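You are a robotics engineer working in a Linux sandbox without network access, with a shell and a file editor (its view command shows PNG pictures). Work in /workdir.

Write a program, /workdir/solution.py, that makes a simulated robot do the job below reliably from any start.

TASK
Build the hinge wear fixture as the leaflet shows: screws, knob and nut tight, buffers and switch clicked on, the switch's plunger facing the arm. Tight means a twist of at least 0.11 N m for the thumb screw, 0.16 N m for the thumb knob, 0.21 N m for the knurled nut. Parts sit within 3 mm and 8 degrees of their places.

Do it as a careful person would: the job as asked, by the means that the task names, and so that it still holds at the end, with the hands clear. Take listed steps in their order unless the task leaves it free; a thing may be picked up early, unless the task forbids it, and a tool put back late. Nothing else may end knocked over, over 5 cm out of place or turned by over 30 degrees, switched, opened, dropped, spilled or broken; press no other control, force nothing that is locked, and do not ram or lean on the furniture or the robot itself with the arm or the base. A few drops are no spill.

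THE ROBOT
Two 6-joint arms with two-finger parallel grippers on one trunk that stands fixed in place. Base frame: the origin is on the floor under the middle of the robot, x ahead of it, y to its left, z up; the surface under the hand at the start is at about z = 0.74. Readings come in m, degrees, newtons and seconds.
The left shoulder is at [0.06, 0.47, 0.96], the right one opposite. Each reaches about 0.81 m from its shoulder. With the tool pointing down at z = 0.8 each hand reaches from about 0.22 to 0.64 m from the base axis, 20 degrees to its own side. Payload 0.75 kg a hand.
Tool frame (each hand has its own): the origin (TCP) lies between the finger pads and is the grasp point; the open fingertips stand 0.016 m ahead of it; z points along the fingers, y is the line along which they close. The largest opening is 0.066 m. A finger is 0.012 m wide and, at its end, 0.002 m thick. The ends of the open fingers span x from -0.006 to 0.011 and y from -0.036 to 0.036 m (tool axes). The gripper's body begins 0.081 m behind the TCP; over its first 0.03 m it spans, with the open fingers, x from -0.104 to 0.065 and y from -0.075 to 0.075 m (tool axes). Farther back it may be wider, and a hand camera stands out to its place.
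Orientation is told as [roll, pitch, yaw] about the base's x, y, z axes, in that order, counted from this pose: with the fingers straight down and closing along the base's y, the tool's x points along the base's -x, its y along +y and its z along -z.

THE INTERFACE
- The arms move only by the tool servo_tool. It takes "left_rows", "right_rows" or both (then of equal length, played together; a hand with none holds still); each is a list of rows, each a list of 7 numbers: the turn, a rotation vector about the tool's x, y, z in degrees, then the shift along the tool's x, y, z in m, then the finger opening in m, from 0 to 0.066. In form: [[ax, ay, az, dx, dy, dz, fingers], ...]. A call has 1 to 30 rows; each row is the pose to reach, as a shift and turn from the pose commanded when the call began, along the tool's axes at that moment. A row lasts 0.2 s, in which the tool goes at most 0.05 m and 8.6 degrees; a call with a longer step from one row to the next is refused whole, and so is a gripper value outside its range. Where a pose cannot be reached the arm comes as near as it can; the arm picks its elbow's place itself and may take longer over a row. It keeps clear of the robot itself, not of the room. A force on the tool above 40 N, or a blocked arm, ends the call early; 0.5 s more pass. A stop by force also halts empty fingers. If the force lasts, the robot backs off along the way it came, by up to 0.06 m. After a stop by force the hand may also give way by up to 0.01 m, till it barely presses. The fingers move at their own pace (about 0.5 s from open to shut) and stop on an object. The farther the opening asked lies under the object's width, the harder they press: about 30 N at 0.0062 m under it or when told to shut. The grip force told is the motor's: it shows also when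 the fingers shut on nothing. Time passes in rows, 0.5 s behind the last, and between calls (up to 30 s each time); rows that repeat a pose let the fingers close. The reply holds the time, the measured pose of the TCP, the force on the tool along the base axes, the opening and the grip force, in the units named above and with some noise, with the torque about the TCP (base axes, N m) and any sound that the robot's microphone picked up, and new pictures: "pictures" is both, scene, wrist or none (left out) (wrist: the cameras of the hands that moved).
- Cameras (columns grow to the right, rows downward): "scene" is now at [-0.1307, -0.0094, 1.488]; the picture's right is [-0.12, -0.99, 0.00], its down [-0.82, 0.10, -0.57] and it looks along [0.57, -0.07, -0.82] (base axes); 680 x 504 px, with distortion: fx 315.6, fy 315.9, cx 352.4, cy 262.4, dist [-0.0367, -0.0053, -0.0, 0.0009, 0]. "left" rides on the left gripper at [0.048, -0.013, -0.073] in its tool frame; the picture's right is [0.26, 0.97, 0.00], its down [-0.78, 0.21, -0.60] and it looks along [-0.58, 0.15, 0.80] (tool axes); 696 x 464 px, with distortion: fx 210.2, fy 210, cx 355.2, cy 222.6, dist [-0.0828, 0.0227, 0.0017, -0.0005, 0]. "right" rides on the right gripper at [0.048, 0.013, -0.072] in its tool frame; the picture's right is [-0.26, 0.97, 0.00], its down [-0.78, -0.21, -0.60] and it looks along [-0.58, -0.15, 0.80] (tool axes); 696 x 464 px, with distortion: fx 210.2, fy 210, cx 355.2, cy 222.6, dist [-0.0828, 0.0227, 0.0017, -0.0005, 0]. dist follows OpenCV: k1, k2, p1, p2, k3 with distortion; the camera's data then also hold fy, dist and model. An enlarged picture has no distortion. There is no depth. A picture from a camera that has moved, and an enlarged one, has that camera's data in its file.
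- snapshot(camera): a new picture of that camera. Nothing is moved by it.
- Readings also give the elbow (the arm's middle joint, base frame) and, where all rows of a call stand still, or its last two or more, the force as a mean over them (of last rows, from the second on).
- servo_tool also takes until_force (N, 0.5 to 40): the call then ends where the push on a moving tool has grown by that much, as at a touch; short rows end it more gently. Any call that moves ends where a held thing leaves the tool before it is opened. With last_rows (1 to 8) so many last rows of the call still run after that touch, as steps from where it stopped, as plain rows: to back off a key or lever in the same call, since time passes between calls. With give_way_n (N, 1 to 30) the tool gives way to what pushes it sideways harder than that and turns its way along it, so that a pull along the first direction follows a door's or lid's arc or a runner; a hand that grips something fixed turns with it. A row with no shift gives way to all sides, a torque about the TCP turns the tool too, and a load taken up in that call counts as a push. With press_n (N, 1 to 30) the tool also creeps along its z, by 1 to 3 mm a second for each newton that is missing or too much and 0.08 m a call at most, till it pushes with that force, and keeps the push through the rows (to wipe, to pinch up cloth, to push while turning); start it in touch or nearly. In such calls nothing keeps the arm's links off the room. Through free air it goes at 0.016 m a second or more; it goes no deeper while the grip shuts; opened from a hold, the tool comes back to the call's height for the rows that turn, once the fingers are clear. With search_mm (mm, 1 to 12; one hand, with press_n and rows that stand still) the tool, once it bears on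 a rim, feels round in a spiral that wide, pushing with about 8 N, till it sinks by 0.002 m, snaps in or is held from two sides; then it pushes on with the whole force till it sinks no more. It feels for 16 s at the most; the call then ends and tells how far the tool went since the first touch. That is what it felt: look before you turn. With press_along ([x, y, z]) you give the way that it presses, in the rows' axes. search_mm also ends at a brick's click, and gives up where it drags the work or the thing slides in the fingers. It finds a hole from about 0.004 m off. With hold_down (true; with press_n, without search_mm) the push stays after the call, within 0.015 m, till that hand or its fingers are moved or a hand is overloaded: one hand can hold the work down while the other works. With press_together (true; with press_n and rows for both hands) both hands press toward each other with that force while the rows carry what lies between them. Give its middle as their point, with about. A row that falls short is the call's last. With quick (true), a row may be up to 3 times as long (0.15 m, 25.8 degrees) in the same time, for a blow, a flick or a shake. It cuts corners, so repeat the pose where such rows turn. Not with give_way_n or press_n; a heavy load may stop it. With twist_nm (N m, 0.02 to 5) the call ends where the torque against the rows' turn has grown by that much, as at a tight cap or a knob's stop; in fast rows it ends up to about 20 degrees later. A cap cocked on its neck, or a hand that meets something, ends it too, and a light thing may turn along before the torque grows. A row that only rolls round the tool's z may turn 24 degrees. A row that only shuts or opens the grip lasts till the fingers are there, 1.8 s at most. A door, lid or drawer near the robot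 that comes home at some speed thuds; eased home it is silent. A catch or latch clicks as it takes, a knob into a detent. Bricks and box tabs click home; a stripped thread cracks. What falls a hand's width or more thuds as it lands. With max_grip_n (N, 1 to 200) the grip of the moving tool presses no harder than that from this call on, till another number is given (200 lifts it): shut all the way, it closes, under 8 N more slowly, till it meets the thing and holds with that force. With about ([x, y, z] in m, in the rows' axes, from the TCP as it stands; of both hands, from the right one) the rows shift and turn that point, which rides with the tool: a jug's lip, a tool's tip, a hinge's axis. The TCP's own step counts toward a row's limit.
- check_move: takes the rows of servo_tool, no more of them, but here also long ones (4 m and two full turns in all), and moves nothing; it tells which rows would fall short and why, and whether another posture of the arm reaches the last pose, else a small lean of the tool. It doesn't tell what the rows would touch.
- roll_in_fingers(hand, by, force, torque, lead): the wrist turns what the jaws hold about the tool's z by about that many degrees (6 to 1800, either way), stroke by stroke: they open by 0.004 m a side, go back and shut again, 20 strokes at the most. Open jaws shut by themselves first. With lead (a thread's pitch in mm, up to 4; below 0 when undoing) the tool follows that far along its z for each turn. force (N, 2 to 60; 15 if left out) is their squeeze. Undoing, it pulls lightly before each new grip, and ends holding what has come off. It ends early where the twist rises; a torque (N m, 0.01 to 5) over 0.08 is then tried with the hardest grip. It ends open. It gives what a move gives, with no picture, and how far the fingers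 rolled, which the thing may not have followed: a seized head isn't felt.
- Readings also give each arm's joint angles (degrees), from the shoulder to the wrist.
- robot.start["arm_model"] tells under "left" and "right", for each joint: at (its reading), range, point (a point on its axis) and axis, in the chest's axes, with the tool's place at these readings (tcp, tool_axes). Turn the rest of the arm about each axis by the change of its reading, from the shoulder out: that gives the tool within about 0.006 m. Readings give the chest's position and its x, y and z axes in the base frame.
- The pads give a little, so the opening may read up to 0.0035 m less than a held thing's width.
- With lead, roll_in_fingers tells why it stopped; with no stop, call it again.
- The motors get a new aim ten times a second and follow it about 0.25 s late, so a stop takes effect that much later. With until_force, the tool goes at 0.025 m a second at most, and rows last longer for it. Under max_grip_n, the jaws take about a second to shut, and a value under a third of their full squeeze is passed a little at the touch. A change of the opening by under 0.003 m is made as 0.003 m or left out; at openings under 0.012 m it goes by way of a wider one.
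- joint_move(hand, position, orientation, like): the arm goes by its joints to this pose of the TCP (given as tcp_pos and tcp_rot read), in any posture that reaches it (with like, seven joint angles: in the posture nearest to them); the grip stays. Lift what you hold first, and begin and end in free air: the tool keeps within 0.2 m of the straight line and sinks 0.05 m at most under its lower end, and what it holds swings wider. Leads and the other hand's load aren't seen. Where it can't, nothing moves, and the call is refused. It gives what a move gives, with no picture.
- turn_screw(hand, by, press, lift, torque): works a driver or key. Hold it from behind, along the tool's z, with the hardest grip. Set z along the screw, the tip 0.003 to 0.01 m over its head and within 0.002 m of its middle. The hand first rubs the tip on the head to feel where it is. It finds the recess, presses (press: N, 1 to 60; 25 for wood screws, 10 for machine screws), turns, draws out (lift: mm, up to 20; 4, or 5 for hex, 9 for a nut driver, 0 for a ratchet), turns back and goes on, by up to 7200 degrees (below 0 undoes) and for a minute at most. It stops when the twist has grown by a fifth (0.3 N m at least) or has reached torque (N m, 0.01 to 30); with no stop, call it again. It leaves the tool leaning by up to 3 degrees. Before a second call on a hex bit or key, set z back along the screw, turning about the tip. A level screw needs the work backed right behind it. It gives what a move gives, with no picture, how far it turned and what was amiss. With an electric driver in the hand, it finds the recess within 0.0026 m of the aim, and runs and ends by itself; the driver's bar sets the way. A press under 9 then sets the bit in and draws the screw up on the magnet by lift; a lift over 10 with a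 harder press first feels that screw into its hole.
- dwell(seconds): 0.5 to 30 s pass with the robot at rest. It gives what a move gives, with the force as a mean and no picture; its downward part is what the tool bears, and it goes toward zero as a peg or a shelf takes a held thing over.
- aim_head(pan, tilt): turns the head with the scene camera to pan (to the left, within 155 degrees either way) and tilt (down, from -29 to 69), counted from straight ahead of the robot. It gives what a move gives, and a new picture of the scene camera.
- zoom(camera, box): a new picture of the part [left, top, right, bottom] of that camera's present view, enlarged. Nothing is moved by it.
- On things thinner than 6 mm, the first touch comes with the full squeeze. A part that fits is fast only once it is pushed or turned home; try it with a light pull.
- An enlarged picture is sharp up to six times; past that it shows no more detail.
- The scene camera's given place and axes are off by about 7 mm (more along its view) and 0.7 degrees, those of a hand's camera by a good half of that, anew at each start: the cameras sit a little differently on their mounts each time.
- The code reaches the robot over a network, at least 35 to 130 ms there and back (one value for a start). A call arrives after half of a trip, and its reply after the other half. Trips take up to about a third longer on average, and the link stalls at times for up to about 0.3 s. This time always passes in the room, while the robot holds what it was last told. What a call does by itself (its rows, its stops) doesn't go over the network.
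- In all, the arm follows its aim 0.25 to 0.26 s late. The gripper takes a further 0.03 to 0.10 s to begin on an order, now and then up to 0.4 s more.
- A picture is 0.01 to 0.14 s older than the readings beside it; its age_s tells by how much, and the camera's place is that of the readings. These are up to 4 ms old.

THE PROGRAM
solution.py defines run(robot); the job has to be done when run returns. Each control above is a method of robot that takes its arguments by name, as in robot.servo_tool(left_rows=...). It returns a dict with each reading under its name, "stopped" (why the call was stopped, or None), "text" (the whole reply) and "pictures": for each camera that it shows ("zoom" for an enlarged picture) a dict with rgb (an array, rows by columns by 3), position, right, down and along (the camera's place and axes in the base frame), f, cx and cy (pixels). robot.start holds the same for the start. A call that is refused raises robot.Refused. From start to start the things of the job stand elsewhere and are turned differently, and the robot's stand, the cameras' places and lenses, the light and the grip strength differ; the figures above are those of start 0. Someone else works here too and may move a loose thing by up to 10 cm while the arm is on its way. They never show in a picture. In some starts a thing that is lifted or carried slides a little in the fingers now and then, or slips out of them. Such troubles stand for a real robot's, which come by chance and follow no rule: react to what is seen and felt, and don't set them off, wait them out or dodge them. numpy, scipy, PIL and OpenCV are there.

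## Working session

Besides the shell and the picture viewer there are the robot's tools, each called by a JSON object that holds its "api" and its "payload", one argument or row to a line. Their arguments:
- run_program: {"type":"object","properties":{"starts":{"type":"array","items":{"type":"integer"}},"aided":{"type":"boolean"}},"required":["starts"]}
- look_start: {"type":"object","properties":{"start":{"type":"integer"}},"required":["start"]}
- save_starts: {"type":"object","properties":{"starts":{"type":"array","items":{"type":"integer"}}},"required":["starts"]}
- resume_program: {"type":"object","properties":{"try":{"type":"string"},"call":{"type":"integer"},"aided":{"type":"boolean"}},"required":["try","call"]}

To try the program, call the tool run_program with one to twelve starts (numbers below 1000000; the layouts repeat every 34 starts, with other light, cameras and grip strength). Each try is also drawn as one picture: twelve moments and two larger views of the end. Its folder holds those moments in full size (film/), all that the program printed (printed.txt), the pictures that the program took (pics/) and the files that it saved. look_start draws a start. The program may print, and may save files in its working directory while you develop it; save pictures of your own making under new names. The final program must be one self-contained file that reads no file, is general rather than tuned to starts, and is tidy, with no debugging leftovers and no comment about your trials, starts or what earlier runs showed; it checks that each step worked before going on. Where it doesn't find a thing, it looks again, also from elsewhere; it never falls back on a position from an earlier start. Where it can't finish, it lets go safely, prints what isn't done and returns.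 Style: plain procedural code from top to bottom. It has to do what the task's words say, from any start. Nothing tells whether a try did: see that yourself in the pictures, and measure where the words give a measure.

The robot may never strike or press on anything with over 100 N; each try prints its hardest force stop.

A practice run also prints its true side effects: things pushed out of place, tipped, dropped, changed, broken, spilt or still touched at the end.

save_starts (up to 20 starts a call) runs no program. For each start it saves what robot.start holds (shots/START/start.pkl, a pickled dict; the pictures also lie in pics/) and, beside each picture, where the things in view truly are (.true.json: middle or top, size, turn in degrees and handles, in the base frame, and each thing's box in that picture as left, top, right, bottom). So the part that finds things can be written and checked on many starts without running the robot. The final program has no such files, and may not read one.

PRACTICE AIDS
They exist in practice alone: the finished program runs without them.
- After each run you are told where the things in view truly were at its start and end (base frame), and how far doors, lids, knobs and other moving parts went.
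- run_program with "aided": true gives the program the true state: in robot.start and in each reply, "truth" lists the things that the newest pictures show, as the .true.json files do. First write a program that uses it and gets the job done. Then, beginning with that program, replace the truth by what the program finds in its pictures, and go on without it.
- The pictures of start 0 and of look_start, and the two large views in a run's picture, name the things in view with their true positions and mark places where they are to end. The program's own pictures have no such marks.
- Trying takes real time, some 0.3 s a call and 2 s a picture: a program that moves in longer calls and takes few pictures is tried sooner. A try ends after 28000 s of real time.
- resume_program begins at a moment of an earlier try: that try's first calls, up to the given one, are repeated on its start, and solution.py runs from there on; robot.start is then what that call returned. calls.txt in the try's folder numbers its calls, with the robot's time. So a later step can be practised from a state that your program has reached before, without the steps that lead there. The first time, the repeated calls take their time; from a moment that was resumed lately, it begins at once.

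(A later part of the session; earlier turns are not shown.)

```bash
cd /workdir/src; cat p9_job.py
```

```text
# ---------------------------------------------------------------- bringing the fixture within reach

def footprint(T):
    return map_pixels(moved(T, box(-155, 155, -75, 75, 0, 0)))


def lane(goal):
    """For each pixel of the map, how far it is from what the fixture sweeps on its way to the goal."""
    area = paint(np.ones(MAP_SIZE[::-1], np.uint8), np.vstack([footprint(state.fixture.T), footprint(goal)]), 0)
    return cv2.distanceTransform(area, cv2.DIST_L2, 3)


def least_under(thing, distances):
    return distances[map_cells(moved(thing.T, thing.cloud))].min()


def reach_cost(T):
    """How awkward it is, with the fixture at T, to work on it from above and to reach the switch's holder."""
    tools = shift(*moved(T, [(-123, 20, 70), (-123, -20, 70), (-75, 0, 130), (85, 0, 133)]).T) @ TOOL_DOWN
    cost = np.minimum(np.min([posture_costs(hand, tools, 20) for hand in HANDS], axis=0), 99).sum()
    switch, holder = state.things["switch"], moved(T, [(20, 52, 76)])
    if switch.T is not None and not switch.base:
        hand = HANDS[int(switch.T[1, 3] < 0)]
        cost += min(posture_costs(hand, shift(*holder.T) @ tool_poses(heading(holder - SHOULDER[hand]), 12, 0), 20)[0], 6)
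    return cost


def working_place():
    """The place for the fixture that is best to reach and disturbs least."""
    start, options = state.fixture.T, []
    square = turn("z", 90 * np.sign(heading(start[:3, 0])))
    for goal in shift(*grid(range(400, 521, 10), range(-100, 101, 10))) @ square:
        nearer, aside = start[0, 3] - goal[0, 3], abs(start[1, 3] - goal[1, 3])
        if aside < 10 + 0.35 * nearer and state.spare[map_cells(moved(goal, box(-150, 150, -70, 70, 0, 0)))].min() > 4:
            cost = np.mean([reach_cost(shift(x, y) @ goal) for x, y in ((0, 0), (4, 5), (4, -5))])
            options.append((cost + abs(nearer) / 60 + aside / 25, goal))
    for _, goal in sorted(options, key=lambda option: option[0]):
        rack = state.things["rack"]
        if rack.T is None or least_under(rack, lane(goal)) > 10:
            return goal
    return start


def leaning_tools(points, opening, rise, distance=0):
    """Tool poses of all leans with the pads' middle that far short of the points, and what they cost each hand."""
    k, bearing, tilt, spin = grid(range(len(points)), range(-90, 91, 15), range(0, 61, 10), (0, 180))
    tools = shift(*np.array(points)[k].T) @ tool_poses(bearing, tilt, spin) @ shift(*-PAD - [0, 0, distance])
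    return tools, tool_costs(tools, opening, rise)


def pulling_tool(hand, point, way, hooks):
    """The best tool pose to pull with: shut fingertips standing on the point, or fingers round a post there."""
    map_room()
    tools, costs = leaning_tools([point + [0, 0, 14 * hooks]], 1 if hooks else 32, 45)
    costs += posture_costs(hand, shift(*way) @ tools, 45)
    costs += 15 * tools[:, 0, 2] ** 2 if hooks else 30 * (1 - abs(tools[:, 0, 1]))
    costs[1 - HANDS.index(hand)] = np.inf
    tool = cheapest(tools, costs)[1]
    tips = moved(tool, [(-1.9, 0, 15.7), (8.1, 0, 15.7)])
    return shift(*(point - tips[tips[:, 2].argmin()]) * hooks) @ tool


def pull_fixture(goal):
    """Draws the fixture to the goal, with one hand pressed into the block's pocket and the other one on a post."""
    fixture = state.fixture
    near = -np.sign(fixture.T[0, 1])
    hook, grip = HANDS if near < 0 else HANDS[::-1]
    tools, ways = {}, {}
    for hand, point in ((grip, (128.1, near * 50, 44)), (hook, (-103, near * 20, 39.5))):
        ways[hand] = (moved(goal, point) - moved(fixture.T, point)) * [1, 1, 0]
        hold = inverse(fixture.T) @ pulling_tool(hand, moved(fixture.T, point), ways[hand], hand == hook)
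        state.arms[hand].opening = 0 if hand == hook else 34
        go_to(hand, joints_for(hand, shift(z=45) @ fixture.T @ hold))
        sight_base(hand, fixture, moved(fixture.T, point))
        tools[hand] = fixture.T @ hold
        slide(hand, shift(z=12) @ tools[hand])
        settle(hand, shift(z=2) @ tools[hand], 1.5)
        say("pull", hand, 180 - lean(tools[hand]), heading(tools[hand][:3, 2]), to_twist(hold)[3:], miss(hand, tools[hand]), ways[hand]) #D
    set_opening(grip, 0)
    slide(hook, shift(z=-4) @ tools[hook], 0.1)
    tools[hook] = shift(-3.5, 0, miss(hook, tools[hook])[2]) @ tools[hook]
    forces = {hook: np.array([-8.0, 0, -12]), grip: np.array([-8.0, 0, 0])}
    ends = np.r_[0, np.linspace(0, 1, int(max(length(way) for way in ways.values()) / 15) + 3), 1]
    for share, end in zip(ends, ends[1:]):
        commands = {}
        for hand, way in ways.items():
            goals = joints_for(hand, shift(*np.outer(way, np.linspace(share, end, 5))) @ tools[hand])
            loads = [bend(hand, q, forces[hand] * (end > 0 or [0, 0, 1])) for q in goals]
            commands[hand] = (aimed(goals[0], goals) + np.clip(loads, -5, 5))[1:]
        send(commands)
        lags = {hand: miss(hand, shift(*way * end) @ tools[hand]) for hand, way in ways.items()}
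        for hand, lag in lags.items():
            forces[hand] = np.clip(forces[hand] - 0.6 * (lag - np.clip(lag, -4, 4)), (-20, -5, -10), (0, 5, 0))
            say("pulled", hand, lag, forces[hand], state.reply[hand + "_force"]) #D
        forces[hook][2] = 0.6 * forces[hook][0] - 10 - state.setbacks
        if abs(lags[hook][2]) > 5 or length(lags[hook]) > 19 or not grips(grip, 15.7):
            break
    for hand in HANDS:
        relax(hand)
    move_fixture(shift(*moved(true_tool(grip), PAD)[:2] - moved(tools[grip], PAD)[:2]) @ fixture.T)
    set_opening(grip, 34)
    for hand in HANDS:
        lift(hand)


def bring_within_reach():
    """Clears the way and draws the fixture nearer, till the fingers can work on it from above."""
    for _ in range(8):
        goal = working_place()
        say("goal", to_twist(goal), reach_cost(goal), "now", to_twist(state.fixture.T), reach_cost(state.fixture.T)) #D
        now, best = reach_cost(state.fixture.T), reach_cost(goal)
        if now < best + 3 or (now < 99 and length(footprint(state.fixture.T) - footprint(goal), axis=1).max() < 15):
            return
        distances = lane(goal)
        berths = {name: 55 if name == "switch" else 10 for name in STEPS}
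        in_lane = [thing for thing in placed()
                   if not thing.base and least_under(thing, distances) < berths.get(thing.name, 0)]
        for thing in sorted(in_lane, key=lambda thing: berths[thing.name] - thing.height):
            state.spare[distances < berths[thing.name] + 8] = 0
            fetch(thing, goal @ on_fixture(thing), 60, aside=True)
        if not in_lane:
            pull_fixture(goal)
        survey()
        checkpoint("cleared" if in_lane else "pulled") #D
    raise Trouble("the fixture does not come within reach")


# ------------------------------------------------------------------------------------- assembly

def step(base, seat, depth, stop=0, twist=0, clicks=False, hang=8.5, tilt=8):
    """Where a part sits on its base, how far it slides on, how much higher it may hang at first, how much it may tilt.

    At the stop above its seat, a thread takes it, to be tightened to the twist in N m, or a catch that clicks.
    """
    return Record(base=base, seat=shift(*seat), depth=depth, stop=stop, twist=twist, clicks=clicks,
                  hang=stop or hang, tilt=tilt)


STEPS = {"bracket": step("fixture", (-75, 0, 40), 4.5, hang=0, tilt=1.6),
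         "first screw": step("bracket", (-48, 20, -7), 12, 5.5, 0.11),
         "second screw": step("bracket", (-48, -20, -7), 12, 5.5, 0.11),
         "thrust washer": step("bracket", (0, 0, 5), 80),
         "bearing": step("bracket", (0, 0, 9), 76),
         "door arm": step("bracket", (0, 0, 23), 62, hang=0.5),
         "bush": step("bracket", (0, 0, 24), 61, hang=10.5),
         "sleeve": step("bracket", (0, 0, 43), 42),
         "top washer": step("bracket", (0, 0, 63), 22),
         "knob": step("bracket", (0, 0, 67.5), 17.5, 7.5, 0.16),
         "black disc": step("door arm", (160, 0, 12), 53),
         "silver disc": step("door arm", (160, 0, 24), 41),
         "gold disc": step("door arm", (160, 0, 36), 29),
         "nut": step("door arm", (160, 0, 48), 17, 7.5, 0.21),
         "switch": step("fixture", (20, 52, 46.7), 8.2, 1.5, clicks=True),
         "first buffer": step("fixture", (128.1, 50, 55.2), 11.8, 1.5, clicks=True),
         "second buffer": step("fixture", (128.1, -50, 55.2), 11.8, 1.5, clicks=True)}


def on_fixture(thing):
    """The part's pose in the fixture's frame when all is built."""
    if thing is state.fixture:
        return np.eye(4)
    return on_fixture(state.things[STEPS[thing.name].base]) @ STEPS[thing.name].seat


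def seat_of(thing):
    return state.things[STEPS[thing.name].base].T @ STEPS[thing.name].seat


def raised(thing):
    """How high the part is above its seat."""
    return (inverse(seat_of(thing)) @ thing.T)[2, 3]


def sits(thing, T, height):
    """Whether the part in the pose T is on its seat, or straight above it by no more than the height."""
    off = inverse(seat_of(thing)) @ T
    return length(off[:2, 3]) < 3 and off[2, 3] < height + 3 and lean(off) < STEPS[thing.name].tilt


def slide_on(hand, tool, task):
    """Lowers the held part from its entry to its stop; tells how high above the seat it comes to rest.

    Where it catches, it is lifted a little and tried with another aim.
    """
    depth, stop = task.depth, task.stop
    slide(hand, shift(z=depth + 11) @ tool)
    sag = max(depth + 11 - miss(hand, tool)[2], 0)
    aim = shift(z=-depth - 3) @ settle(hand, shift(z=depth + 3) @ tool, 0.7, sag)
    height, catches = depth + 3, 0
    while True:
        height = max(height - 8, stop - 4)
        lower(hand, shift(z=height) @ aim)
        off = miss(hand, tool)
        say("  down", round(height, 1), off, state.reply[hand + "_force"]) #D
        if off[2] < stop + 2.5 and height < stop:
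            return off[2]
        if off[2] > height + 4:
            catches += 1
            if catches > (3 if off[2] < task.hang + 2.5 else 8):
                return off[2]
            radius = 1.1 * np.sqrt(catches - 1) if off[2] > depth - 2.5 else 0.25 * (catches - 1)
            search = radius * np.array([np.cos(2.4 * catches), np.sin(2.4 * catches)])
            aim, height = shift(*search - 0.6 * np.clip(off[:2], -2, 2)) @ aim, off[2] + 3
            slide(hand, shift(z=height + 1) @ aim, 0.15)


def put_on(thing):
    """Fetches the part and slides it onto its seat, as far as it goes without turning or force."""
    task = STEPS[thing.name]
    base = state.things[task.base]
    move = fetch(thing, shift(z=max(task.stop, 3)) @ seat_of(thing), task.depth + 20 - task.stop)
    hand = move.hand
    checkpoint("fetched " + thing.name) #D
    for attempt in range(4):
        map_room()
        target = moved(seat_of(thing), [0, 0, task.depth])
        tool = holding_pose(hand, seat_of(thing), move.put)
        lookout = viewing_pose(hand, shift(z=task.depth) @ tool, target)
        if not attempt:
            bring_over(hand, shift(z=12) @ lookout)
        slide(hand, lookout)
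        check_hold(hand)
        sight_base(hand, base, target)
        tool = holding_pose(hand, seat_of(thing), move.put)
        state.clicked = False
        height = slide_on(hand, tool, task)
        if height < task.hang + 2.5:
            break
        slide(hand, shift(z=task.depth + 14) @ tool)
    else:
        raise Trouble(f"the {thing.name} does not go on")
    relax(hand)
    checkpoint("on " + thing.name) #D
    let_go(hand)
    thing.base, thing.T = base, shift(z=height) @ seat_of(thing)
    check_seat(hand, thing, task.hang)


def ease_in(bush):
    """Works the door arm to and fro across the pin till the bush has dropped into its hole and holds it."""
    door_arm = state.things["door arm"]
    map_room(door_arm)
    tools = door_arm.T @ grasps(door_arm)[0]
    hand, tool = cheapest(tools, tool_costs(tools, door_arm.width + 12, 60))
    arm = state.arms[hand]
    arm.opening = door_arm.width + 16
    bring_over(hand, shift(z=60) @ tool)
    slide(hand, shift(z=15) @ tool)
    settle(hand, tool, 1.4)
    relax(hand)
    set_opening(hand, 0)
    tool = true_tool(hand)
    hole, places = moved(inverse(tool), door_arm.T[:3, 3]), []
    for angle in np.radians(state.chance.uniform(0, 360) + 157.5 * np.arange(12)):
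        way = np.array([np.cos(angle), np.sin(angle), 0])
        goal = joints_for(hand, shift(*6 * way + [0, 0, 1]) @ tool)
        rows = spaced(hand, aimed(arm.q, [goal]) + bend(hand, goal, 2 * way), 0.05)
        send({hand: rows + rows[-1:]})
        places.append(moved(true_tool(hand), hole)[:2])
        say("stir", places[-1] - door_arm.T[:2, 3], state.reply[hand + "_force"]) #D
        if len(places) > 2 and length(np.diff(places[-3:], axis=0), axis=1).max() < 3:
            break
    relax(hand)
    set_opening(hand, door_arm.width + 12)
    lift(hand)
    check_seat(hand, bush, STEPS["bush"].hang)


def check_seat(hand, thing, height):
    """Sees that the part sits on its seat, or at most by the height above it.

    The first look is from where the hand is, if one is given; in doubt, it looks from other sides too.
    """
    looks = []
    while len(looks) < 3:
        if looks or not hand:
            map_room()
            tools, costs = leaning_tools([moved(thing.T, [0, 0, thing.height])], FULL_OPENING, 10, 45)
            hand, tool = cheapest(tools, costs + state.chance.uniform(0, 12, costs.shape))
            bring_over(hand, tool)
        set_opening(hand, FULL_OPENING)
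        sight_fixture(hand, centre(thing))
        seat = seat_of(thing)
        view = hand_view(hand, moved(thing.T, thing.cloud), 14)
        view.blockers += in_the_way(thing)
        errors = freedom(moved(seat, thing.grips[0].point * [0, 0, 1]), 1, (0.7, 0.7, 3))
        found = best_fit([fit(view, thing.shape, shift(z=z) @ seat, errors, 0, (8, 6, 4, 3, 2, 1.5, 1))
                          for z in range(0, int(height) + 13, 3)])
        show("check " + thing.name, view, found) #D
        off = to_twist(inverse(seat) @ found.T)
        say("check", thing.name, off) #D
        if found.support > 0.45 and sits(thing, found.T, height):
            thing.T = seat @ (shift(z=off[5] * (off[5] > 2.3)) if thing.round else turn("z", off[2]))
            return
        looks.append(found)
    if best_fit(looks).support > 0.55:
        thing.T = best_fit(looks).T
    else:
        thing.T = thing.base = None
    raise Trouble(f"the {thing.name} does not sit on its seat")


def tighten(thing):
    """Screws the part down stroke by stroke, and then slowly up to its twist."""
    task = STEPS[thing.name]
    map_room(thing)
    opening, spins = thing.width + 7, np.arange(-150, 151, 5)
    tools = seat_of(thing) @ shift(z=thing.height - 4) @ turn("z", np.arange(360)) @ TOOL_DOWN @ shift(-1, 0, -PAD[2])
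    hand = cheapest(tools, tool_costs(tools, opening, 20))[0]
    arm, angles = state.arms[hand], joints_for(hand, tools)[:, 5]
    tools = tools[abs(angles - spins[:, None]).argmin(1)]
    blocked = np.flatnonzero(np.r_[True, gripper_room(tools, opening) < 3, True])
    k = np.diff(blocked).argmax()
    tool, first, last = tools[blocked[k]], spins[blocked[k]], spins[blocked[k + 1] - 2]
    say("tighten", hand, first, last) #D
    arm.opening = FULL_OPENING
    bring_over(hand, shift(z=task.stop + 28) @ tool)
    tool = shift(*spot(hand, thing, 2)[:2, 3]) @ tool
    arm.opening = opening + 6
    slide(hand, shift(z=task.stop + 18) @ tool, 0.1)

    def grip_anew():
        rest = arm.command * [1, 1, 1, 1, 1, 0]
        back = [rest + [0, 0, 0, 0, 0, angle] for angle in np.linspace(arm.q[5], first, int(abs(arm.q[5] - first) / 23) + 2)]
        send({hand: back[:1] * 2 + back + back[-1:]}, [arm.opening] + [opening] * (len(back) + 2))
        say("   at", miss(hand, tool)) #D
        if length(miss(hand, tool)) > 2.3:
            slide(hand, shift(z=7) @ tool, 0.2)
            settle(hand, tool, 0.8)
            relax(hand)
        set_opening(hand, 0)
        if not grips(hand, thing.width):
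            raise Trouble(f"the fingers miss the {thing.name}")

    def roll(angle, **options):
        rows = [arm.command + [0, 0, 0, 0, 0, a] for a in np.linspace(0, angle, int(angle / 9) + 2)[1:]]
        reply = send({hand: rows + rows[-1:]}, **options)
        return np.inf if reply["stopped"] else (arm.command - arm.q - friction(arm.q))[5] / JOINT_GIVE[5]

    def snug():
        """Turns on in small steps till the twist is well over what is asked; tells the most that was felt."""
        grip_anew()
        twists = [0]
        while max(twists) < 1.4 * task.twist and len(twists) < 12 and arm.command[5] + 4 < last:
            twists.append(roll(4))
        say("snug", np.array(twists), round(arm.gap, 1), state.reply[hand + "_wrist_torque"]) #D
        return max(twists)

    turned, felt = 0, []
    while sum(twist > 1.4 * task.twist for twist in felt) < 2 and sum(twist > 1.1 * task.twist for twist in felt) < 4:
        if turned > 360 * (task.depth + 5):
            raise Trouble(f"the {thing.name} turns without getting tight")
        if felt and felt[-1] > 0.8 * task.twist:
            felt.append(snug())
        else:
            grip_anew()
            felt = [min(roll(last - first, twist_nm=task.twist), task.twist)]
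            say("stroke", turned, round(felt[0], 3), round(arm.gap, 1), state.reply[hand + "_wrist_torque"]) #D
        turned += last - first
    set_opening(hand, opening)
    thing.T = seat_of(thing)
    lift(hand)
    check_seat(hand, thing, 0)


def press_home(thing):
    """Presses on the part with the fingertips, harder and harder, till it clicks or is down on its seat."""
    task = STEPS[thing.name]
    opening, state.clicked = 0 if task.clicks else 14, False
    map_room(thing)
    hand, tool = cheapest(*leaning_tools([moved(thing.T, [0, 0, thing.height + 6])], opening + 1, 35))
    state.arms[hand].opening = FULL_OPENING
    bring_over(hand, shift(z=30) @ tool)
    tool = shift(*spot(hand, thing, 2)[:2, 3]) @ tool
    set_opening(hand, opening)
    settle(hand, shift(z=5) @ tool, 0.7)
    with suppress(Blocked):
        slide(hand, shift(z=-2) @ tool, 0.05)
        levels = [miss(hand, tool)[2]] * 2
        for force in range(4, 37, 4):
            sunk = levels[0] - levels[-2] > raised(thing) - 1.5 and levels[-2] - levels[-1] < 0.4
            if state.clicked or (sunk and force > 12 and not task.clicks):
                break
            goal = joints_for(hand, shift(z=levels[-1]) @ tool)
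            load = bend(hand, goal, [0, 0, -force])
            rows = spaced(hand, [goal - droop(goal) + load + np.clip(load / 0.3, -1, 1) * friction(goal)], 0.1)
            send({hand: rows + rows[-1:]})
            levels.append(miss(hand, tool)[2])
            say("press", force, miss(hand, tool), state.reply[hand + "_force"], state.clicked) #D
    thing.T = seat_of(thing)
    lift(hand)
    check_seat(hand, thing, 0)
    if task.clicks and not state.clicked and state.setbacks < 3:
        raise Trouble(f"the {thing.name} does not click")


def mount(thing):
    task = STEPS[thing.name]
    if thing.name == "first screw" and state.setbacks and not thing.base:
        bracket = state.things["bracket"]
        if bracket.base and sits(bracket, bracket.T, 0):
            check_seat(None, bracket, 0)
        mount(bracket)
    if not thing.base or not sits(thing, thing.T, task.hang):
        put_on(thing)
        checkpoint("put " + thing.name) #D
    if thing.name == "bush" and raised(thing) > 6:
        ease_in(thing)
    if task.twist:
        tighten(thing)
    elif not state.clicked if task.clicks else thing.round and raised(thing) > 2.3:
        press_home(thing)


# -------------------------------------------------------------------------------------- the job

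def prepare():
    """Finds the fixture, learns the errors of the arms and of the head's camera from it, and finds the parts."""
    view = scene_view()
    read_table(view, True)
    calibrate()
    fixture = state.fixture
    found = fit(make_view(view.rgb, view.T, view.f, view.centre), fixture.shape, fixture.T,
                freedom(view.T[:3, 3], 0.7, 7), 30, WIDE[5:])
    say("scene", found.support, to_twist(fixture.T @ inverse(found.T))) #D
    if found.support > 0.6:
        state.scene_error = fixture.T @ inverse(found.T) @ state.scene_error
    survey()


def clear_hands():
    """Sets down what a hand still holds where it came from, lets go and parks the arms."""
    for hand, arm in state.arms.items():
        if state.room is None:
            travel(hand, [parking(hand)])
        elif arm.held and grips(hand, arm.width):
            lift(hand)
            bring_over(hand, shift(z=40) @ arm.taken_at)
            touch_down(hand, arm.taken_at)
            let_go(hand)
        elif length(arm.q - parking(hand)) > 5:
            arm.held = None
            relax(hand)
            set_opening(hand, arm.opening or arm.gap + 9)
            lift(hand)
    park(*HANDS)


def persist(action, *things):
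    """Does the action. After a setback it clears the hands, looks at everything anew and tries another way."""
    for state.setbacks in range(7):
        try:
            if state.setbacks:
                clear_hands()
            if state.setbacks and action is not prepare:
                survey()
                bring_within_reach()
            action(*things)
            return
        except (Trouble, state.robot.Refused, ValueError, np.linalg.LinAlgError) as trouble:
            print("Setback:", trouble)
            say("SETBACK", trouble); state.room is None or checkpoint("setback") #D
            if state.setbacks >= 3: break #D
            if not isinstance(trouble, Trouble): import traceback; say(traceback.format_exc()) #D
    raise Trouble("too many setbacks")


def run(robot):
    start_up(robot)
    to_do = list(STEPS)
    try:
        persist(prepare)
        checkpoint("prepared") #D
        persist(bring_within_reach)
        while to_do:
            persist(mount, state.things[to_do[0]])
            checkpoint("mounted " + to_do[0]) #D
            to_do.pop(0)
    except Trouble:
        print("Not done:", ", ".join(to_do))
    clear_hands()
```

```bash
cd /workdir; cat cl.py vw.py; cat src/debug.py src/build.py src/x12.py src/x13.py src/off.py src/ed.py; nproc; free -g
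```

```text
"""cl.py RUN from to [skip-regex] : compact log between calls"""
import sys,re
run,a,b=sys.argv[1],int(sys.argv[2]),int(sys.argv[3]); skip=sys.argv[4] if len(sys.argv)>4 else 'zzz'
out=[]
for l in open(f'/workdir/runs/{run}/say.txt'):
    m=re.match(r'\[(\d+)\|\d+s\] (.*)',l)
    if not m or not a<=int(m[1])<=b or re.search(skip+'|truth|TEXT',m[2]): continue
    t=re.sub(r'-?\d+\.\d*(e-?\d+)?',lambda x:('%.2f'%float(x[0]) if 0<float(x[0])<1 and '/' in m[2] else '%.1f'%float(x[0])).rstrip('0').rstrip('.').replace('-0','0',1) if abs(float(x[0]))<0.05 else ('%.2f' if '/' in m[2] or 'stroke' in m[2] or 'snug' in m[2] else '%.1f')%float(x[0]),m[2])
    t=re.sub(r'view (\d+) \d+',r'v\1',re.sub(r'\s+',' ',t)).replace('[ ','[').replace(' ]',']').replace('checkpoint','ck').replace('np.float64','').strip()
    out.append(t[:130])
print(' | '.join(out))
import sys,pickle,cv2,numpy as np,glob
# vw.py rundir cols scale ids(1-5,7)
d=glob.glob('/workdir/runs/'+sys.argv[1]+'*')[-1]; V=pickle.load(open(d+'/views.pkl','rb')); cols=int(sys.argv[2]); sc=float(sys.argv[3]); ids=[]
for a in sys.argv[4].split(','):
    b=[int(x) for x in a.split('-')]; ids+=range(b[0],b[-1]+1)
ims=[]
for i in ids:
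    if i not in V: continue
    m=cv2.resize(cv2.imdecode(V[i],1),None,fx=sc,fy=sc,interpolation=cv2.INTER_AREA); cv2.putText(m,str(i),(3,m.shape[0]-5),0,0.6,(0,255,255),2); ims.append(m)
w=max(m.shape[1] for m in ims);h=max(m.shape[0] for m in ims); W=np.zeros((h*((len(ims)+cols-1)//cols),w*cols,3),np.uint8)
for i,m in enumerate(ims): W[i//cols*h:i//cols*h+m.shape[0],i%cols*w:i%cols*w+m.shape[1]]=m
cv2.imwrite('/tmp/m.png',W)
import pickle, time, sys
from PIL import Image
np.set_printoptions(precision=2, suppress=True, linewidth=220)
LOG = []
TEXT = []
VIEWS = {}
T0 = time.time()
state.shown = 0
def say(*a):
    TEXT.append(f"[{getattr(state,'calls',0)}|{time.time()-T0:.0f}s] " + " ".join(str(x) for x in a))
def log(kind, *a):
    if kind == "send":
        r = a[2]
        LOG.append((kind, a[0], a[1], {k: v for k, v in r.items() if k not in ("pictures", "text")}))
        if r["stopped"]: say("STOPPED", r["stopped"])
        for l in r["text"].split("\n"):
            if not l.startswith(("time", "left_", "right_", "left joints", "right joints", "chest", "head pan", "stop")): say("TEXT", l[:200])
def drawn(view, *founds):
    im = view.rgb.copy()
    for found in founds:
        if found is not None and found.count:
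            for u, w in zip(project(view, found.edges.points), found.weights):
                cv2.circle(im, tuple(int(a) for a in u * 16), 14, (0, 255, 0) if w > 0.5 else (255, 0, 0), -1, cv2.LINE_AA, 4)
    return im
def show(name, view, *founds):
    im = drawn(view, *founds)
    text = f"{getattr(state,'calls',0)} {name} " + " ".join(f"{f.support:.2f}/{f.count}" for f in founds if f is not None)
    cv2.putText(im, text, (4, 20), 0, 0.7, (255, 0, 255), 2)
    state.shown += 1
    VIEWS[state.shown] = cv2.imencode(".jpg", im[..., ::-1], [1, 85])[1]
    say("view", state.shown, text)
    LOG.append(("view", name, state.calls, view.T, view.f, view.centre, [f and f.T for f in founds], {h: (a.q, a.gap) for h, a in state.arms.items()}))
class Counted:
    def __init__(self, robot):
        self.robot, self.start, self.Refused = robot, robot.start, robot.Refused
        state.calls = getattr(state, "calls", 0)
    def __getattr__(self, name):
        def call(**k):
            r = getattr(self.robot, name)(**k)
            state.calls += 1
            if "truth" in r and r["truth"]: state.truth = r["truth"]
            return r
        return call
def checkpoint(name):
    keep = {k: v for k, v in vars(state).items() if k not in ("robot", "reply", "raw", "room", "report", "truth")}
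    keep["surroundings"] = cv2.imencode(".png", np.uint16(state.surroundings))[1]; keep["spare"] = cv2.imencode(".png", np.uint8(np.minimum(state.spare, 99)))[1]
    keep["arms"] = {h: Record(**{**vars(a), "lens": Record(rgb=np.zeros(a.lens.rgb.shape[:2] + (0,)), f=a.lens.f, centre=a.lens.centre, T=a.lens.T)}) for h, a in state.arms.items()}
    pickle.dump(keep, open(f"ck_{state.calls}.pkl", "wb"))
    say("checkpoint", name, state.calls)
    if name.startswith("mounted") and getattr(state, "truth", None): say("truth", [(t["name"][:12], [round(1000 * z - 740) for z in t["foot_top_z"]], round(1000 * t["centre"][2] - 740), t["tilt"]) for t in state.truth if t["foot_top_z"][0] > 0.77])
    dump()
def restore(robot, path):
    vars(state).update(pickle.load(open(path, "rb")))
    state.robot = robot; state.setbacks = 0; state.chance = getattr(state, "chance", np.random.default_rng(0))
    state.surroundings = np.float32(cv2.imdecode(state.surroundings, -1)); state.spare = np.float32(cv2.imdecode(state.spare, -1))
    if "left_tcp_pos" in robot.start: take_readings(robot.start)
def dump():
    pickle.dump(VIEWS, open("views.pkl", "wb"))
    pickle.dump(LOG, open("log.pkl", "wb")); open("say.txt", "w").write("\n".join(TEXT) + "\n")
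def truth_pose(name, k=0):
    t = [t for t in state.truth if t["name"] == name][k]
    return shift(t["centre"][0] * 1000, t["centre"][1] * 1000, t["foot_top_z"][0] * 1000 - 740) @ turn("z", t["yaw"])


NAMES = {"hinge fixture": "fixture", "pin bracket": "bracket", "thrust bearing": "bearing", "flanged bush": "bush", "spacer sleeve": "sleeve",
         "black load disc": "black disc", "silver load disc": "silver disc", "gold load disc": "gold disc", "thumb knob": "knob", "knurled nut": "nut", "count switch": "switch"}
def truth_things(truth):
    out = {}
    for t in truth:
        name = NAMES.get(t["name"], t["name"])
        if name == "thumb screw": name = "second screw" if "first screw" in out else "first screw"
        if name not in state.things: continue
        th = state.things[name]
        T = shift(t["centre"][0] * 1000, t["centre"][1] * 1000, t["centre"][2] * 1000 - 740) @ turn("z", t["yaw"]) @ turn("y", t["tilt"]) @ shift(*-th.middle)
        if t["tilt"] == 0: T[2, 3] = t["foot_top_z"][0] * 1000 - 740
        out[name] = T
    return out
def scene_look(name, point, half=120):
    p = state.robot.snapshot(camera="scene")["pictures"]["scene"] if not hasattr(state, "scene") else None
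    if p: state.scene = make_view(p["rgb"], told_pose(p), p["f"], (p["cx"], p["cy"]))
    c = project(state.scene, np.array(point, float)); r = half * pixels_per_mm(state.scene, point)
    show(name, zoomed("scene", [c[0] - r, c[1] - r * .74, c[0] + r, c[1] + r * .74]))
def tell(r):
    say("  ->", r["stopped"], "|", " / ".join(l for l in r["text"].split("\n") if not any(k in l for k in ("_tcp", "angles", "elbow", "chest", "head pan")) and not l.startswith(state.quiet))[:700])
    return r
state.quiet = "right"
def resume(robot, run, call):
    import glob
    restore(robot, glob.glob(f"/workdir/runs/{run}{'' if '_' in run else '_*'}/ck_{call}.pkl")[0]); state.shown = 0
    fresh = make_things()
    for n, t in state.things.items():
        for k, v in vars(fresh[n]).items():
            if k not in ("T", "base", "guesses", "fast"): setattr(t, k, v)
    return state.things
def show_table(v):
    im = v.rgb.copy()
    for t in placed():
        M = inverse(v.T) @ t.T
        for u in project(v, moved(t.T, outline(t.shape, inverse(M)[:3, 3], 3 / v.f)[0])): cv2.circle(im, tuple(int(a) for a in u * 16), 10, (255, 0, 0) if t.name != 'sleeve' else (0, 255, 255), -1, cv2.LINE_AA, 4)
    state.shown += 1
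    VIEWS[state.shown] = cv2.imencode(".jpg", im[..., ::-1], [1, 88])[1]
    R = dict(state.report)
    say("view", state.shown, "table; missing", [t.name for t in state.things.values() if t.T is None], "weak", [(t.name, R[t.name][0, 0].round(2)) for t in placed() if not t.base and t.name in R and len(R[t.name]) and R[t.name][0, 0] < 1.3], "odd", [(t.name, round(float(lean(t.T))), round(float(t.T[2, 3]))) for t in placed() if not t.base and (abs(lean(t.T) - 90 * (not t.stands)) > 5)])
import sys, glob, re, os
os.chdir('/workdir/src')
final = len(sys.argv) > 1 and sys.argv[1] == 'final'
files = sorted(glob.glob('p[0-9]*.py'))
text = ''.join(open(f).read() for f in files)
if final:
    text = ''.join(re.sub(r'#F ', '', l) for l in text.splitlines(True) if not l.rstrip().endswith('#D'))
    open('/workdir/solution.py', 'w').write(text.rstrip() + '\n')
else:
    text += '\n\n' + open('debug.py').read()
    open('/workdir/src/lib.py', 'w').write(text)
    if len(sys.argv) > 1:
        text = text.replace('def run(robot):', 'def whole(robot):') + open(sys.argv[1]).read() + '''

def run(robot):
    try:
        experiment(Counted(robot))
    except Exception:
        import traceback; say(traceback.format_exc()); print(traceback.format_exc()[-600:])
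    finally:
        say("end"); dump()
'''
        open('/workdir/solution.py', 'w').write(text)
def experiment(robot):
    whole(robot)
def experiment(robot):
    th = resume(robot, "034_start7", 716)
    th["bush"].T = seat_of(th["bush"]) @ shift(z=4.3)
    for name in list(STEPS)[6:10]:
        persist(mount, state.things[name]); checkpoint("mounted " + name)
from lib import *
def load(run,call):
    r=Record(start={}); return resume(r,run,call)
def sub(f,*pairs):
    s=open(f).read()
    for a,b in zip(pairs[::2],pairs[1::2]):
        assert a in s,(f,a)
        s=s.replace(a,b)
    open(f,'w').write(s)
def between(f,a,b,new):
    s=open(f).read(); i=s.index(a); j=s.index(b,i) if b else len(s); open(f,'w').write(s[:i]+new+s[j:])
2
               total        used        free      shared  buff/cache   available
Mem:               3           0           3           0           0           3
Swap:              0           0           0
```

```bash
cd /workdir; python cl.py 037_start15 100 320 'settle|v[0-9]+ calib'
```

```text
view 28 table; missing ['bracket'] weak [] odd [] | ck pulled 113 | goal [0 0 -90.0 420.0 -50.0 0] 0 now [0 0 -92.0 424.7 -51.1 0] 0.2 | view 29 table; missing [] weak [] odd [] | route bracket left final tilt 0 0 grip [0 0 55.0] costs [0 0 0] | v30 spot bracket 0.97/696 | spot [-1.2 -0.2 -0.6] [0 0 0.1] at [475.1 177.3 41.9] 0 | v31 spot bracket 0.95/590 | spot [0.2 -0.3 -0.1] [0 0 0] at [475.3 177.1 41.8] 0 | v32 hold bracket 0.95/442 | hold gap 7.3 turn [-0.3 -0.5 -0.9] shift [0.2 -0.4 -0.2] | ck fetched bracket 139 | lookout 40 14 from vertical 3.0 cost 6.4 | v33 hold bracket 0.97/453 | hold gap 7.3 turn [-0.1 -0.5 -0.1] shift [0.5 -0.2 -0.1] | v34 seat fixture 1.00/215 | fixture [-0.5 0.2 -0.5] [-0.1 0 -0.1] | v35 seat fixture 1.00/166 |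 base [-0.1 0.1 -0.3] strain 0.3 | down -0.5 [-0.1 -0.3 1.8] [2.9, -5.4, -2.2] | ck on bracket 156 | v36 seat fixture 0.93/335 | fixture [0.3 0 0.7] [0 0 -0.1] | v37 check bracket 0.88/815 | check bracket [0 1.7 1.6 -1.7 -0.1 1.5] | v38 seat fixture 0.95/348 | fixture [0.1 -0.3 0.2] [0 0 0.2] | v39 check bracket 0.95/616 | check bracket [0.4 2.2 1.4 -1.9 -0.3 1.0] | v40 seat fixture 0.99/453 | fixture [-0.4 0.3 -0.3] [-0.1 0 -0.1] | v41 check bracket 0.99/485 | check bracket [0.2 1.7 1.4 -2.1 0 1.0] | SETBACK the bracket does not sit on its seat | ck setback 169 | view 42 table; missing [] weak [] odd [] | goal [0 0 -90.0 420.0 -50.0 0] 0 now [0 0 -91.9 424.6 -51.1 0] 0.2 | route bracket left final tilt 16.0 15.0 grip [0 0 55.0] costs [0.3 0.1 0] | v43 spot bracket 0.89/536 | spot [-0.7 -0.2 0] [-1.7 0.2 0] at [426.6 46.4 84.2] 0 | v44 spot bracket 0.90/658 | spot [0.3 0 -0.2] [0 0 0] at [426.9 46.4 83.9] 0 | v45 hold bracket 0.96/497 | hold gap 7.3 turn [-0.1 -1.2 0.2] shift [0.9 -0.3 1.2] | ck fetched bracket 193 | lookout 30 14 from vertical 18.0 cost 6.1 | v46 hold bracket 0.89/503 | hold gap 7.3 turn [0.1 -0.2 0] shift [0.2 -0.1 -0.1] | v47 seat fixture 0.90/263 | fixture [-0.3 0.1 0] [-0.1 0 -0.1] | v48 seat fixture 0.94/302 | base [0 0.1 0.3] strain 0.3 | down -0.5 [0.4 0.1 1.2] [-3.4, 3.5, 1.6] | ck on bracket 206 | v49 seat fixture 0.98/329 | fixture [0.1 -0.1 -0.3] [0 0 -0.1] | v50 check bracket 0.89/637 | check bracket [0.3 0.2 -0.1 0.8 -1.3 1.9] | ck put bracket 211 | ck mounted bracket 211 | route first screw left final tilt 40.0 50.0 grip [0 0 22.0] costs [1.1 1.8 0] | v51 spot first screw 0.91/135 | spot [0.6 0.4 -1.2] [0 0 3.7] at [484.8 319.1 8.8] 90.0 | v52 spot first screw 0.84/173 | spot [-0.2 0 0.1] [0.1 0 0.1] at [484.6 319.0 8.9] 90.0 | v53 hold first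 screw 0.93/137 | hold gap 17.4 turn [0.2 0.5 -0.9] shift [0.1 -0.1 -0.8] | ck fetched first screw 228 | lookout 0 40 from vertical 50.0 cost 3.6 | v54 hold first screw 0.88/139 | hold gap 17.4 turn [0 0.2 -0.1] shift [0.1 -0.1 -0.2] | v55 seat fixture 0.96/263 | fixture [-0.6 -0.6 0] [0 0.1 -0.1] | v56 seat bracket 0.55/427 | base [0.3 1.5 0.9] strain 2.3 | down 7 [-0.3 0.4 5.1] [-11.4, 5.8, 3.2] | down 1.5 [-0.1 0.3 4.8] [-13.1, 8.4, 7.6] | ck on first screw 243 | v57 seat fixture 0.96/269 | fixture [-0.3 0.2 0.1] [0 0.1 0.1] | v58 check first screw 0.93/176 | check first screw [0.2 0.2 -0.4 1.2 -0.2 5.0] | ck put first screw 248 | tighten left -150 -65 | v59 spot first screw 0.67/199 | spot [-0.4 -0.5 -0.7] [0.1 -0.2 0] at [447.8 71.8 52.3] 0 | at [-2.1 3.2 19.4] | stroke 0 0.11 17.40 [0, 0, 0] | at [0.5 1.8 -0.7] | SETBACK the fingers miss the first screw | ck setback 264 | view 60 table; missing [] weak [] odd [] | goal [0 0 -90.0 420.0 -50.0 0] 0 now [0 0 -91.8 424.4 -50.9 0] 0.2 | tighten left 25 115 | v61 spot first screw 0.08/193 | SETBACK the first screw is not where it was | ck setback 279 | view 62 table; missing [] weak [] odd [] | goal [0 0 -90.0 420.0 -50.0 0] 0 now [0 0 -91.8 424.4 -50.9 0] 0.2 | tighten left 25 115 | v63 spot first screw 0.06/198 | SETBACK the first screw is not where it was | ck setback 294 | view 64 table; missing [] weak [] odd [] | goal [0 0 -90.0 420.0 -50.0 0] 0 now [0 0 -91.8 424.4 -50.9 0] 0.2 | tighten left 25 115 | v65 spot first screw 0.07/195 | SETBACK the first screw is not where it was | ck setback 309 | end
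```

```bash
cd /workdir; python cl.py 037_start12 90 800 'settle|stroke|  at|down|calibration|snug|lookout'
```

```text
view 28 table; missing [] weak [] odd [] | ck cleared 100 | goal [0 0 90.0 400.0 60.0 0] 0.1 now [0 0 79.5 580.3 69.2 0] 402.0 | v29 seat fixture 0.88/346 | fixture [-0.3 -0.4 0] [-0.5 0 0.1] | v30 seat fixture 0.72/213 | base [-0.3 -0.4 -1.0] strain 1.1 | pull left 0.5 -84.9 [125.0 49.4 54.0] [-0.2 0.4 1.4] [-204.5 -16.2 0] | v31 seat fixture 1.00/218 | fixture [-0.2 0.8 -0.6] [0.3 0.1 -0.2] | v32 seat fixture 1.00/57 | base [0.5 -0.1 0.7] strain 0.9 | pull right 30.3 90.1 [-109.2 18.9 54.0] [0.1 -0.9 -0.4] [-161.7 -13.7 0] | pulled left [-0.2 1.3 -1.4] [-8.0 0 0] [-5.5, 2.1, -4.4] | pulled right [4.4 -1.6 0.3] [-8.2 0 -10.0] [16.8, 10.4, 7.5] | pulled left [2.2 3.5 -1.4] [-8.0 0 0] [23.2, -8.0, -6.3] | pulled right [3.7 -3.6 0.3] [-8.2 0 -10.0] [19.2, 8.6, 7.5] | pulled left [4.1 4.3 -1.6] [-8.1 -0.2 0] [22.7, -7.2, -6.2] | pulled right [9.2 -6.7 0.4] [-11.3 1.6 -10.0] [21.3, 9.0, 5.4] | pulled left [3.3 5.5 -1.8] [-8.1 -1.1 0] [21.5, -6.0, -6.8] | pulled right [9.1 -8.1 0.2] [-14.4 4.1 -10.0] [21.0, 4.4, 8.5] | pulled left [3.3 6.9 -2.0] [-8.1 -2.9 0] [20.6, -4.6, -7.0] | pulled right [9.1 -7.7 0.5] [-17.4 5.0 -10.0] [20.9, 2.7, 8.2] | pulled left [4.5 7.4 -1.9] [-8.3 -4.9 0] [20.4, -2.3, -5.4] | pulled right [9.5 -8.1 0.5] [-20.0 5.0 -10.0] [22.6, 2.6, 10.6] | pulled left [4.1 6.8 -2.5] [-8.4 -5.0 0] [19.6, -1.0, -6.2] | pulled right [10.7 -9.1 0.3] [-20.0 5.0 -10.0] [22.7, 3.3, 13.3] | pulled left [2.5 6.0 -2.7] [-8.4 -5.0 0] [18.3, -1.1, -7.4] | pulled right [10.4 -10.1 0.3] [-20.0 5.0 -10.0] [20.3, 0.1, 13.1] | pulled left [2.1 5.0 -3.0] [-8.4 -5.0 0] [18.0, -0.1, -6.9] | pulled right [11.5 -10.7 0.5] [-20.0 5.0 -10.0] [19.3, -0.5, 13.7] | pulled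 left [1.8 4.3 -2.7] [-8.4 -5.0 0] [17.7, -0.1, -8.9] | pulled right [11.9 -11.5 0.6] [-20.0 5.0 -10.0] [20.1, 1.0, 11.0] | pulled left [0.5 3.3 -3.1] [-8.4 -5.0 0] [14.6, 0.2, -8.5] | pulled right [12.8 -11.3 0.4] [-20.0 5.0 -10.0] [20.8, 0.4, 12.9] | pulled left [-0.1 2.8 -3.3] [-8.4 -5.0 0] [16.8, -2.6, -8.6] | pulled right [13.8 -11.5 0.4] [-20.0 5.0 -10.0] [19.1, -0.8, 14.8] | pulled left [-0.9 2.0 -3.5] [-8.4 -5.0 0] [14.2, -0.1, -8.1] | pulled right [13.7 -11.9 0.6] [-20.0 5.0 -10.0] [20.8, 0.2, 12.0] | pulled left [-1.7 1.3 -3.2] [-8.4 -5.0 0] [15.4, -1.4, -9.4] | pulled right [14.3 -11.7 0.5] [-20.0 5.0 -10.0] [21.7, -1.1, 13.8] | pulled left [-1.8 0.8 -3.2] [-8.4 -5.0 0] [14.3, -1.5, -7.5] | pulled right [14.4 -11.3 0.4] [-20.0 5.0 -10.0] [21.6, -0.9, 12.8] | pulled left [-1.9 0.4 -3.5] [-8.4 -5.0 0] [13.4, -2.4, -9.4] | pulled right [14.0 -10.6 0.4] [-20.0 5.0 -10.0] [19.6, -0.8, 13.3] | pulled left [-2.7 0.4 -3.6] [-8.4 -5.0 0] [8.5, 3.7, 0.7] | pulled right [13.5 -10.5 0.5] [-20.0 5.0 -10.0] [15.5, -8.4, 21.2] | view 33 table; missing [] weak [] odd [] | ck pulled 147 | goal [0 0 90.0 400.0 60.0 0] 0.1 now [0 0 94.8 407.2 65.2 0] 1.2 | route bracket left final tilt 10.0 10.0 grip [0 0 55.0] costs [0.1 0.1 0] | v34 spot bracket 0.98/607 | spot [0.6 -0.2 -0.3] [0 0 0.1] at [540.8 300.2 42.2] 0 | v35 spot bracket 0.97/760 | spot [0 0.3 0] [0 0 0.1] at [540.8 300.5 42.2] 0 | v36 hold bracket 0.87/391 | hold gap 7.2 turn [0.3 0.8 0.5] shift [-0.8 0 -1.1] | ck fetched bracket 156 | v37 hold bracket 0.99/386 | hold gap 7.2 turn [-0.4 -1.5 0.2] shift [1.6 -0.3 -0.4] | v38 seat fixture 0.99/226 | fixture [-0.3 0.7 -0.1] [0 -0.1 0] | v39 seat fixture 0.99/243 | base [0 0 0.5] strain 0.4 | ck on bracket 170 | v40 seat fixture 1.00/276 | fixture [0.1 0.1 -0.6] [-0.1 0 0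] | v41 check bracket 0.99/711 | check bracket [-0.1 0.2 0.2 0.9 0.4 0.9] | ck put bracket 175 | ck mounted bracket 175 | route first screw left [386.0 520.0 9.5] tilt 15.0 0 grip [0 0 22.0] costs [1.8 0 11.2] | v42 spot first screw 0.77/234 | spot [1.1 0.8 -2.0] [0.1 0.2 1.4] at [421.1 486.2 8.0] 90.0 | v43 spot first screw 0.72/218 | spot [0.1 -0.1 0.2] [-0.1 -0.2 -0.8] at [421.2 486.2 8.2] 90.0 | slipped? 0.8 0.8 | v44 hold first screw 0.77/199 | hold gap 17.6 turn [0 -0.1 0.1] shift [-0.2 0.1 -1.5] | slipped? 0.8 0.8 | v45 hold first screw 0.78/197 | hold gap 17.6 turn [0 0 0.1] shift [0 0 -0.1] | route first screw left final tilt 41.0 50.0 grip [0 0 22.0] costs [1.0 2.0 0] | v46 spot first screw 0.98/136 | spot [0.1 -0.1 -0.7] [0 -0.3 -0.1] at [398.6 520.0 8.7] 90.0 | v47 spot first screw 0.92/181 | spot [0 0.3 -0.1] [0 -0.4 0.1] at [398.6 520.3 8.5] 90.0 | v48 hold first screw 0.91/144 | hold gap 17.2 turn [0 0.4 -0.2] shift [0.7 -0.1 -0.5] | ck fetched first screw 202 | slipped? 0.8 0.8 | v49 hold first screw 0.82/142 | hold gap 17.2 turn [0 -0.1 -0.2] shift [-0.1 0.1 0.1] | v50 seat fixture 0.90/218 | fixture [-0.3 -0.4 0.2] [0.1 0.2 0.1] | v51 seat bracket 0.90/403 | base [-2.4 0.3 1.4] strain 3.6 | ck on first screw 220 | v52 seat fixture 0.90/225 | fixture [-0.1 -0.1 -0.3] [0 0.1 -0.1] | v53 check first screw 0.91/170 | check first screw [-0.2 0.1 0 0.4 0.1 5.7] | ck put first screw 225 | tighten right -65 20 | v54 spot first screw 0.60/199 | spot [0.2 0.3 0.4] [-0.1 -0.2 0] at [397.4 -58.5 52.7] 0 | STOPPED stopped in row 4 (right hand): the torque grew by the amount asked; the commanded pose is now the measured one | v55 seat fixture 0.98/323 | fixture [0.8 -0.1 0] [0.2 -0.1 -0.2] | v56 check first screw 0.70/180 | check first screw [0 0 0.1 0.1 0.3 -0.3] |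 ck mounted first screw 326 | route second screw left final tilt 30.0 60.0 grip [0 0 22.0] costs [1.9 4.8 0] | v57 spot second screw 0.85/136 | spot [1.0 0.7 -0.9] [-0.1 0 1.9] at [472.7 297.3 9.1] 90.0 | v58 spot second screw 0.81/184 | spot [0.2 -0.1 0.2] [-0.1 0 0] at [473.0 297.2 9.2] 90.0 | slipped? 0.8 0.8 | v59 hold second screw 0.82/161 | hold gap 17.6 turn [0 0 0.2] shift [0.1 0 -0.1] | ck fetched second screw 336 | slipped? 0.8 0.8 | v60 hold second screw 0.80/162 | hold gap 17.6 turn [0 0 0] shift [0 -0.1 0] | v61 seat fixture 0.94/129 | fixture [-0.3 0.8 -0.2] [-0.2 0.1 0.3] | v62 seat bracket 0.78/321 | base [-1.0 0.8 0.5] strain 1.9 | STOPPED stopped in row 3 (left hand): the force on the tool passed its limit at 40 N (the readings are from after the stop); the c | ck on second screw 351 | v63 seat fixture 0.97/99 | fixture [-0.3 0.3 0.3] [0 0 0.1] | v64 check second screw 0.89/246 | check second screw [-0.2 0 0 -0.7 -0.6 4.7] | ck put second screw 356 | tighten right -115 -30 | v65 spot second screw 0.64/197 | spot [1.0 -1.2 0.7] [0 -0.1 0] at [437.3 -54.9 52.5] 0 | STOPPED stopped in row 8 (right hand): the torque grew by the amount asked; the commanded pose is now the measured one | v66 seat fixture 0.99/315 | fixture [-3.8 -2.6 0.2] [0 0 -1.2] | v67 check second screw 0.72/178 | check second screw [0.1 0 0.1 -0.6 -0.2 -1.2] | ck mounted second screw 645 | route thrust washer left final tilt 10.0 10.0 grip [0 0 7.0] costs [0.1 6.1 0] | v68 spot thrust washer 0.95/212 | spot [0.8 0.7 -1.7] [0 0 0] at [375.9 444.1 16.3] 0 | v69 spot thrust washer 0.94/285 | spot [0.1 0 0.1] [0 0 0] at [376.0 444.1 16.4] 0 | v70 hold thrust washer 0.96/266 | hold gap 24.8 turn [0 -0.6 0] shift [-0.1 0.2 2.6] | ck fetched thrust washer 657 | v71 hold thrust washer 0.92/266 |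 hold gap 24.8 turn [0 0.1 0] shift [0 0 0] | v72 seat fixture 1.00/253 | fixture [-0.7 -0.4 0] [0.3 -0.1 0] | v73 seat bracket 0.74/294 | base [0 1.6 1.9] strain 2.7 | ck on thrust washer 682 | v74 seat fixture 0.96/317 | fixture [0.1 0.6 -0.3] [0.1 -0.1 0] | v75 check thrust washer 0.94/105 | check thrust washer [-1.0 0.7 -0.1 -0.6 0.1 -0.6] | ck put thrust washer 687 | ck mounted thrust washer 687 | route bearing left final tilt 10.0 10.0 grip [0 0 9.5] costs [0.1 0.5 0] | v76 spot bearing 0.36/148 | SETBACK the bearing is not where it was | ck setback 689 | view 77 table; missing [] weak [] odd [] | goal [0 0 90.0 400.0 60.0 0] 0.1 now [0 0 93.7 404.9 64.4 0] 0.8 | route bearing left final tilt 10.0 10.0 grip [0 0 9.5] costs [0.1 0.7 0] | v78 spot bearing 0.99/391 | spot [1.0 0.5 -1.3] [0 0 0] at [303.7 457.3 5.7] 0 | v79 spot bearing 0.98/358 | spot [-0.1 0.1 0.1] [0 0 0] at [303.6 457.4 5.8] 0 | v80 hold bearing 0.94/275 | hold gap 26.4 turn [0.2 -0.2 0.1] shift [-0.2 0.1 -0.1] | ck fetched bearing 715 | v81 hold bearing 0.94/277 | hold gap 26.4 turn [0 0.1 -0.2] shift [0 0 -0.1] | v82 seat fixture 0.94/372 | fixture [0 0.8 0.1] [-0.1 0 0.1] | v83 seat bracket 0.81/323 | base [0.3 0.2 0.5] strain 0.7 | ck on bearing 742 | v84 seat fixture 0.99/440 | fixture [-0.1 -0.2 -0.3] [0.1 -0.1 -0.1] | v85 check bearing 0.96/164 | check bearing [0.3 -0.2 0 -0.3 -0.5 -0.8] | ck put bearing 747 | ck mounted bearing 747 | SETBACK there is no way to take the door arm to its place | ck setback 747 | view 86 table; missing [] weak [] odd [] | goal [0 0 90.0 400.0 60.0 0] 0.1 now [0 0 93.7 404.9 64.4 0] 0.8 | SETBACK there is no way to take the door arm to its place | ck setback 761 | view 87 table; missing [] weak [] odd [] | goal [0 0 90.0 400.0 60.0 0] 0.1 now [0 0 93.7 404.9 64.4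 0] 0.8 | SETBACK there is no way to take the door arm to its place | ck setback 770 | view 88 table; missing [] weak [] odd [] | goal [0 0 90.0 400.0 60.0 0] 0.1 now [0 0 93.7 404.9 64.4 0] 0.8 | SETBACK there is no way to take the door arm to its place | ck setback 779 | end
```

```bash
cd /workdir; python vw.py 037_start15 3 0.6 56,58,59,61; cp /tmp/m.png /tmp/a.png; python vw.py 037_start12 1 0.8 86; ls runs/037_start15 runs/037_start15/film
```

```text
runs/037_start15:
calls.txt
ck_113.pkl
ck_139.pkl
ck_156.pkl
ck_169.pkl
ck_193.pkl
ck_206.pkl
ck_211.pkl
ck_228.pkl
ck_243.pkl
ck_248.pkl
ck_264.pkl
ck_279.pkl
ck_294.pkl
ck_309.pkl
ck_71.pkl
film
film.png
log.pkl
pics
printed.txt
say.txt
solution.py
views.pkl

runs/037_start15/film:
00_0s.png
01_46s.png
02_72s.png
03_105s.png
04_140s.png
05_196s.png
06_243s.png
07_316s.png
08_371s.png
09_506s.png
10_587s.png
11_677s.png
```

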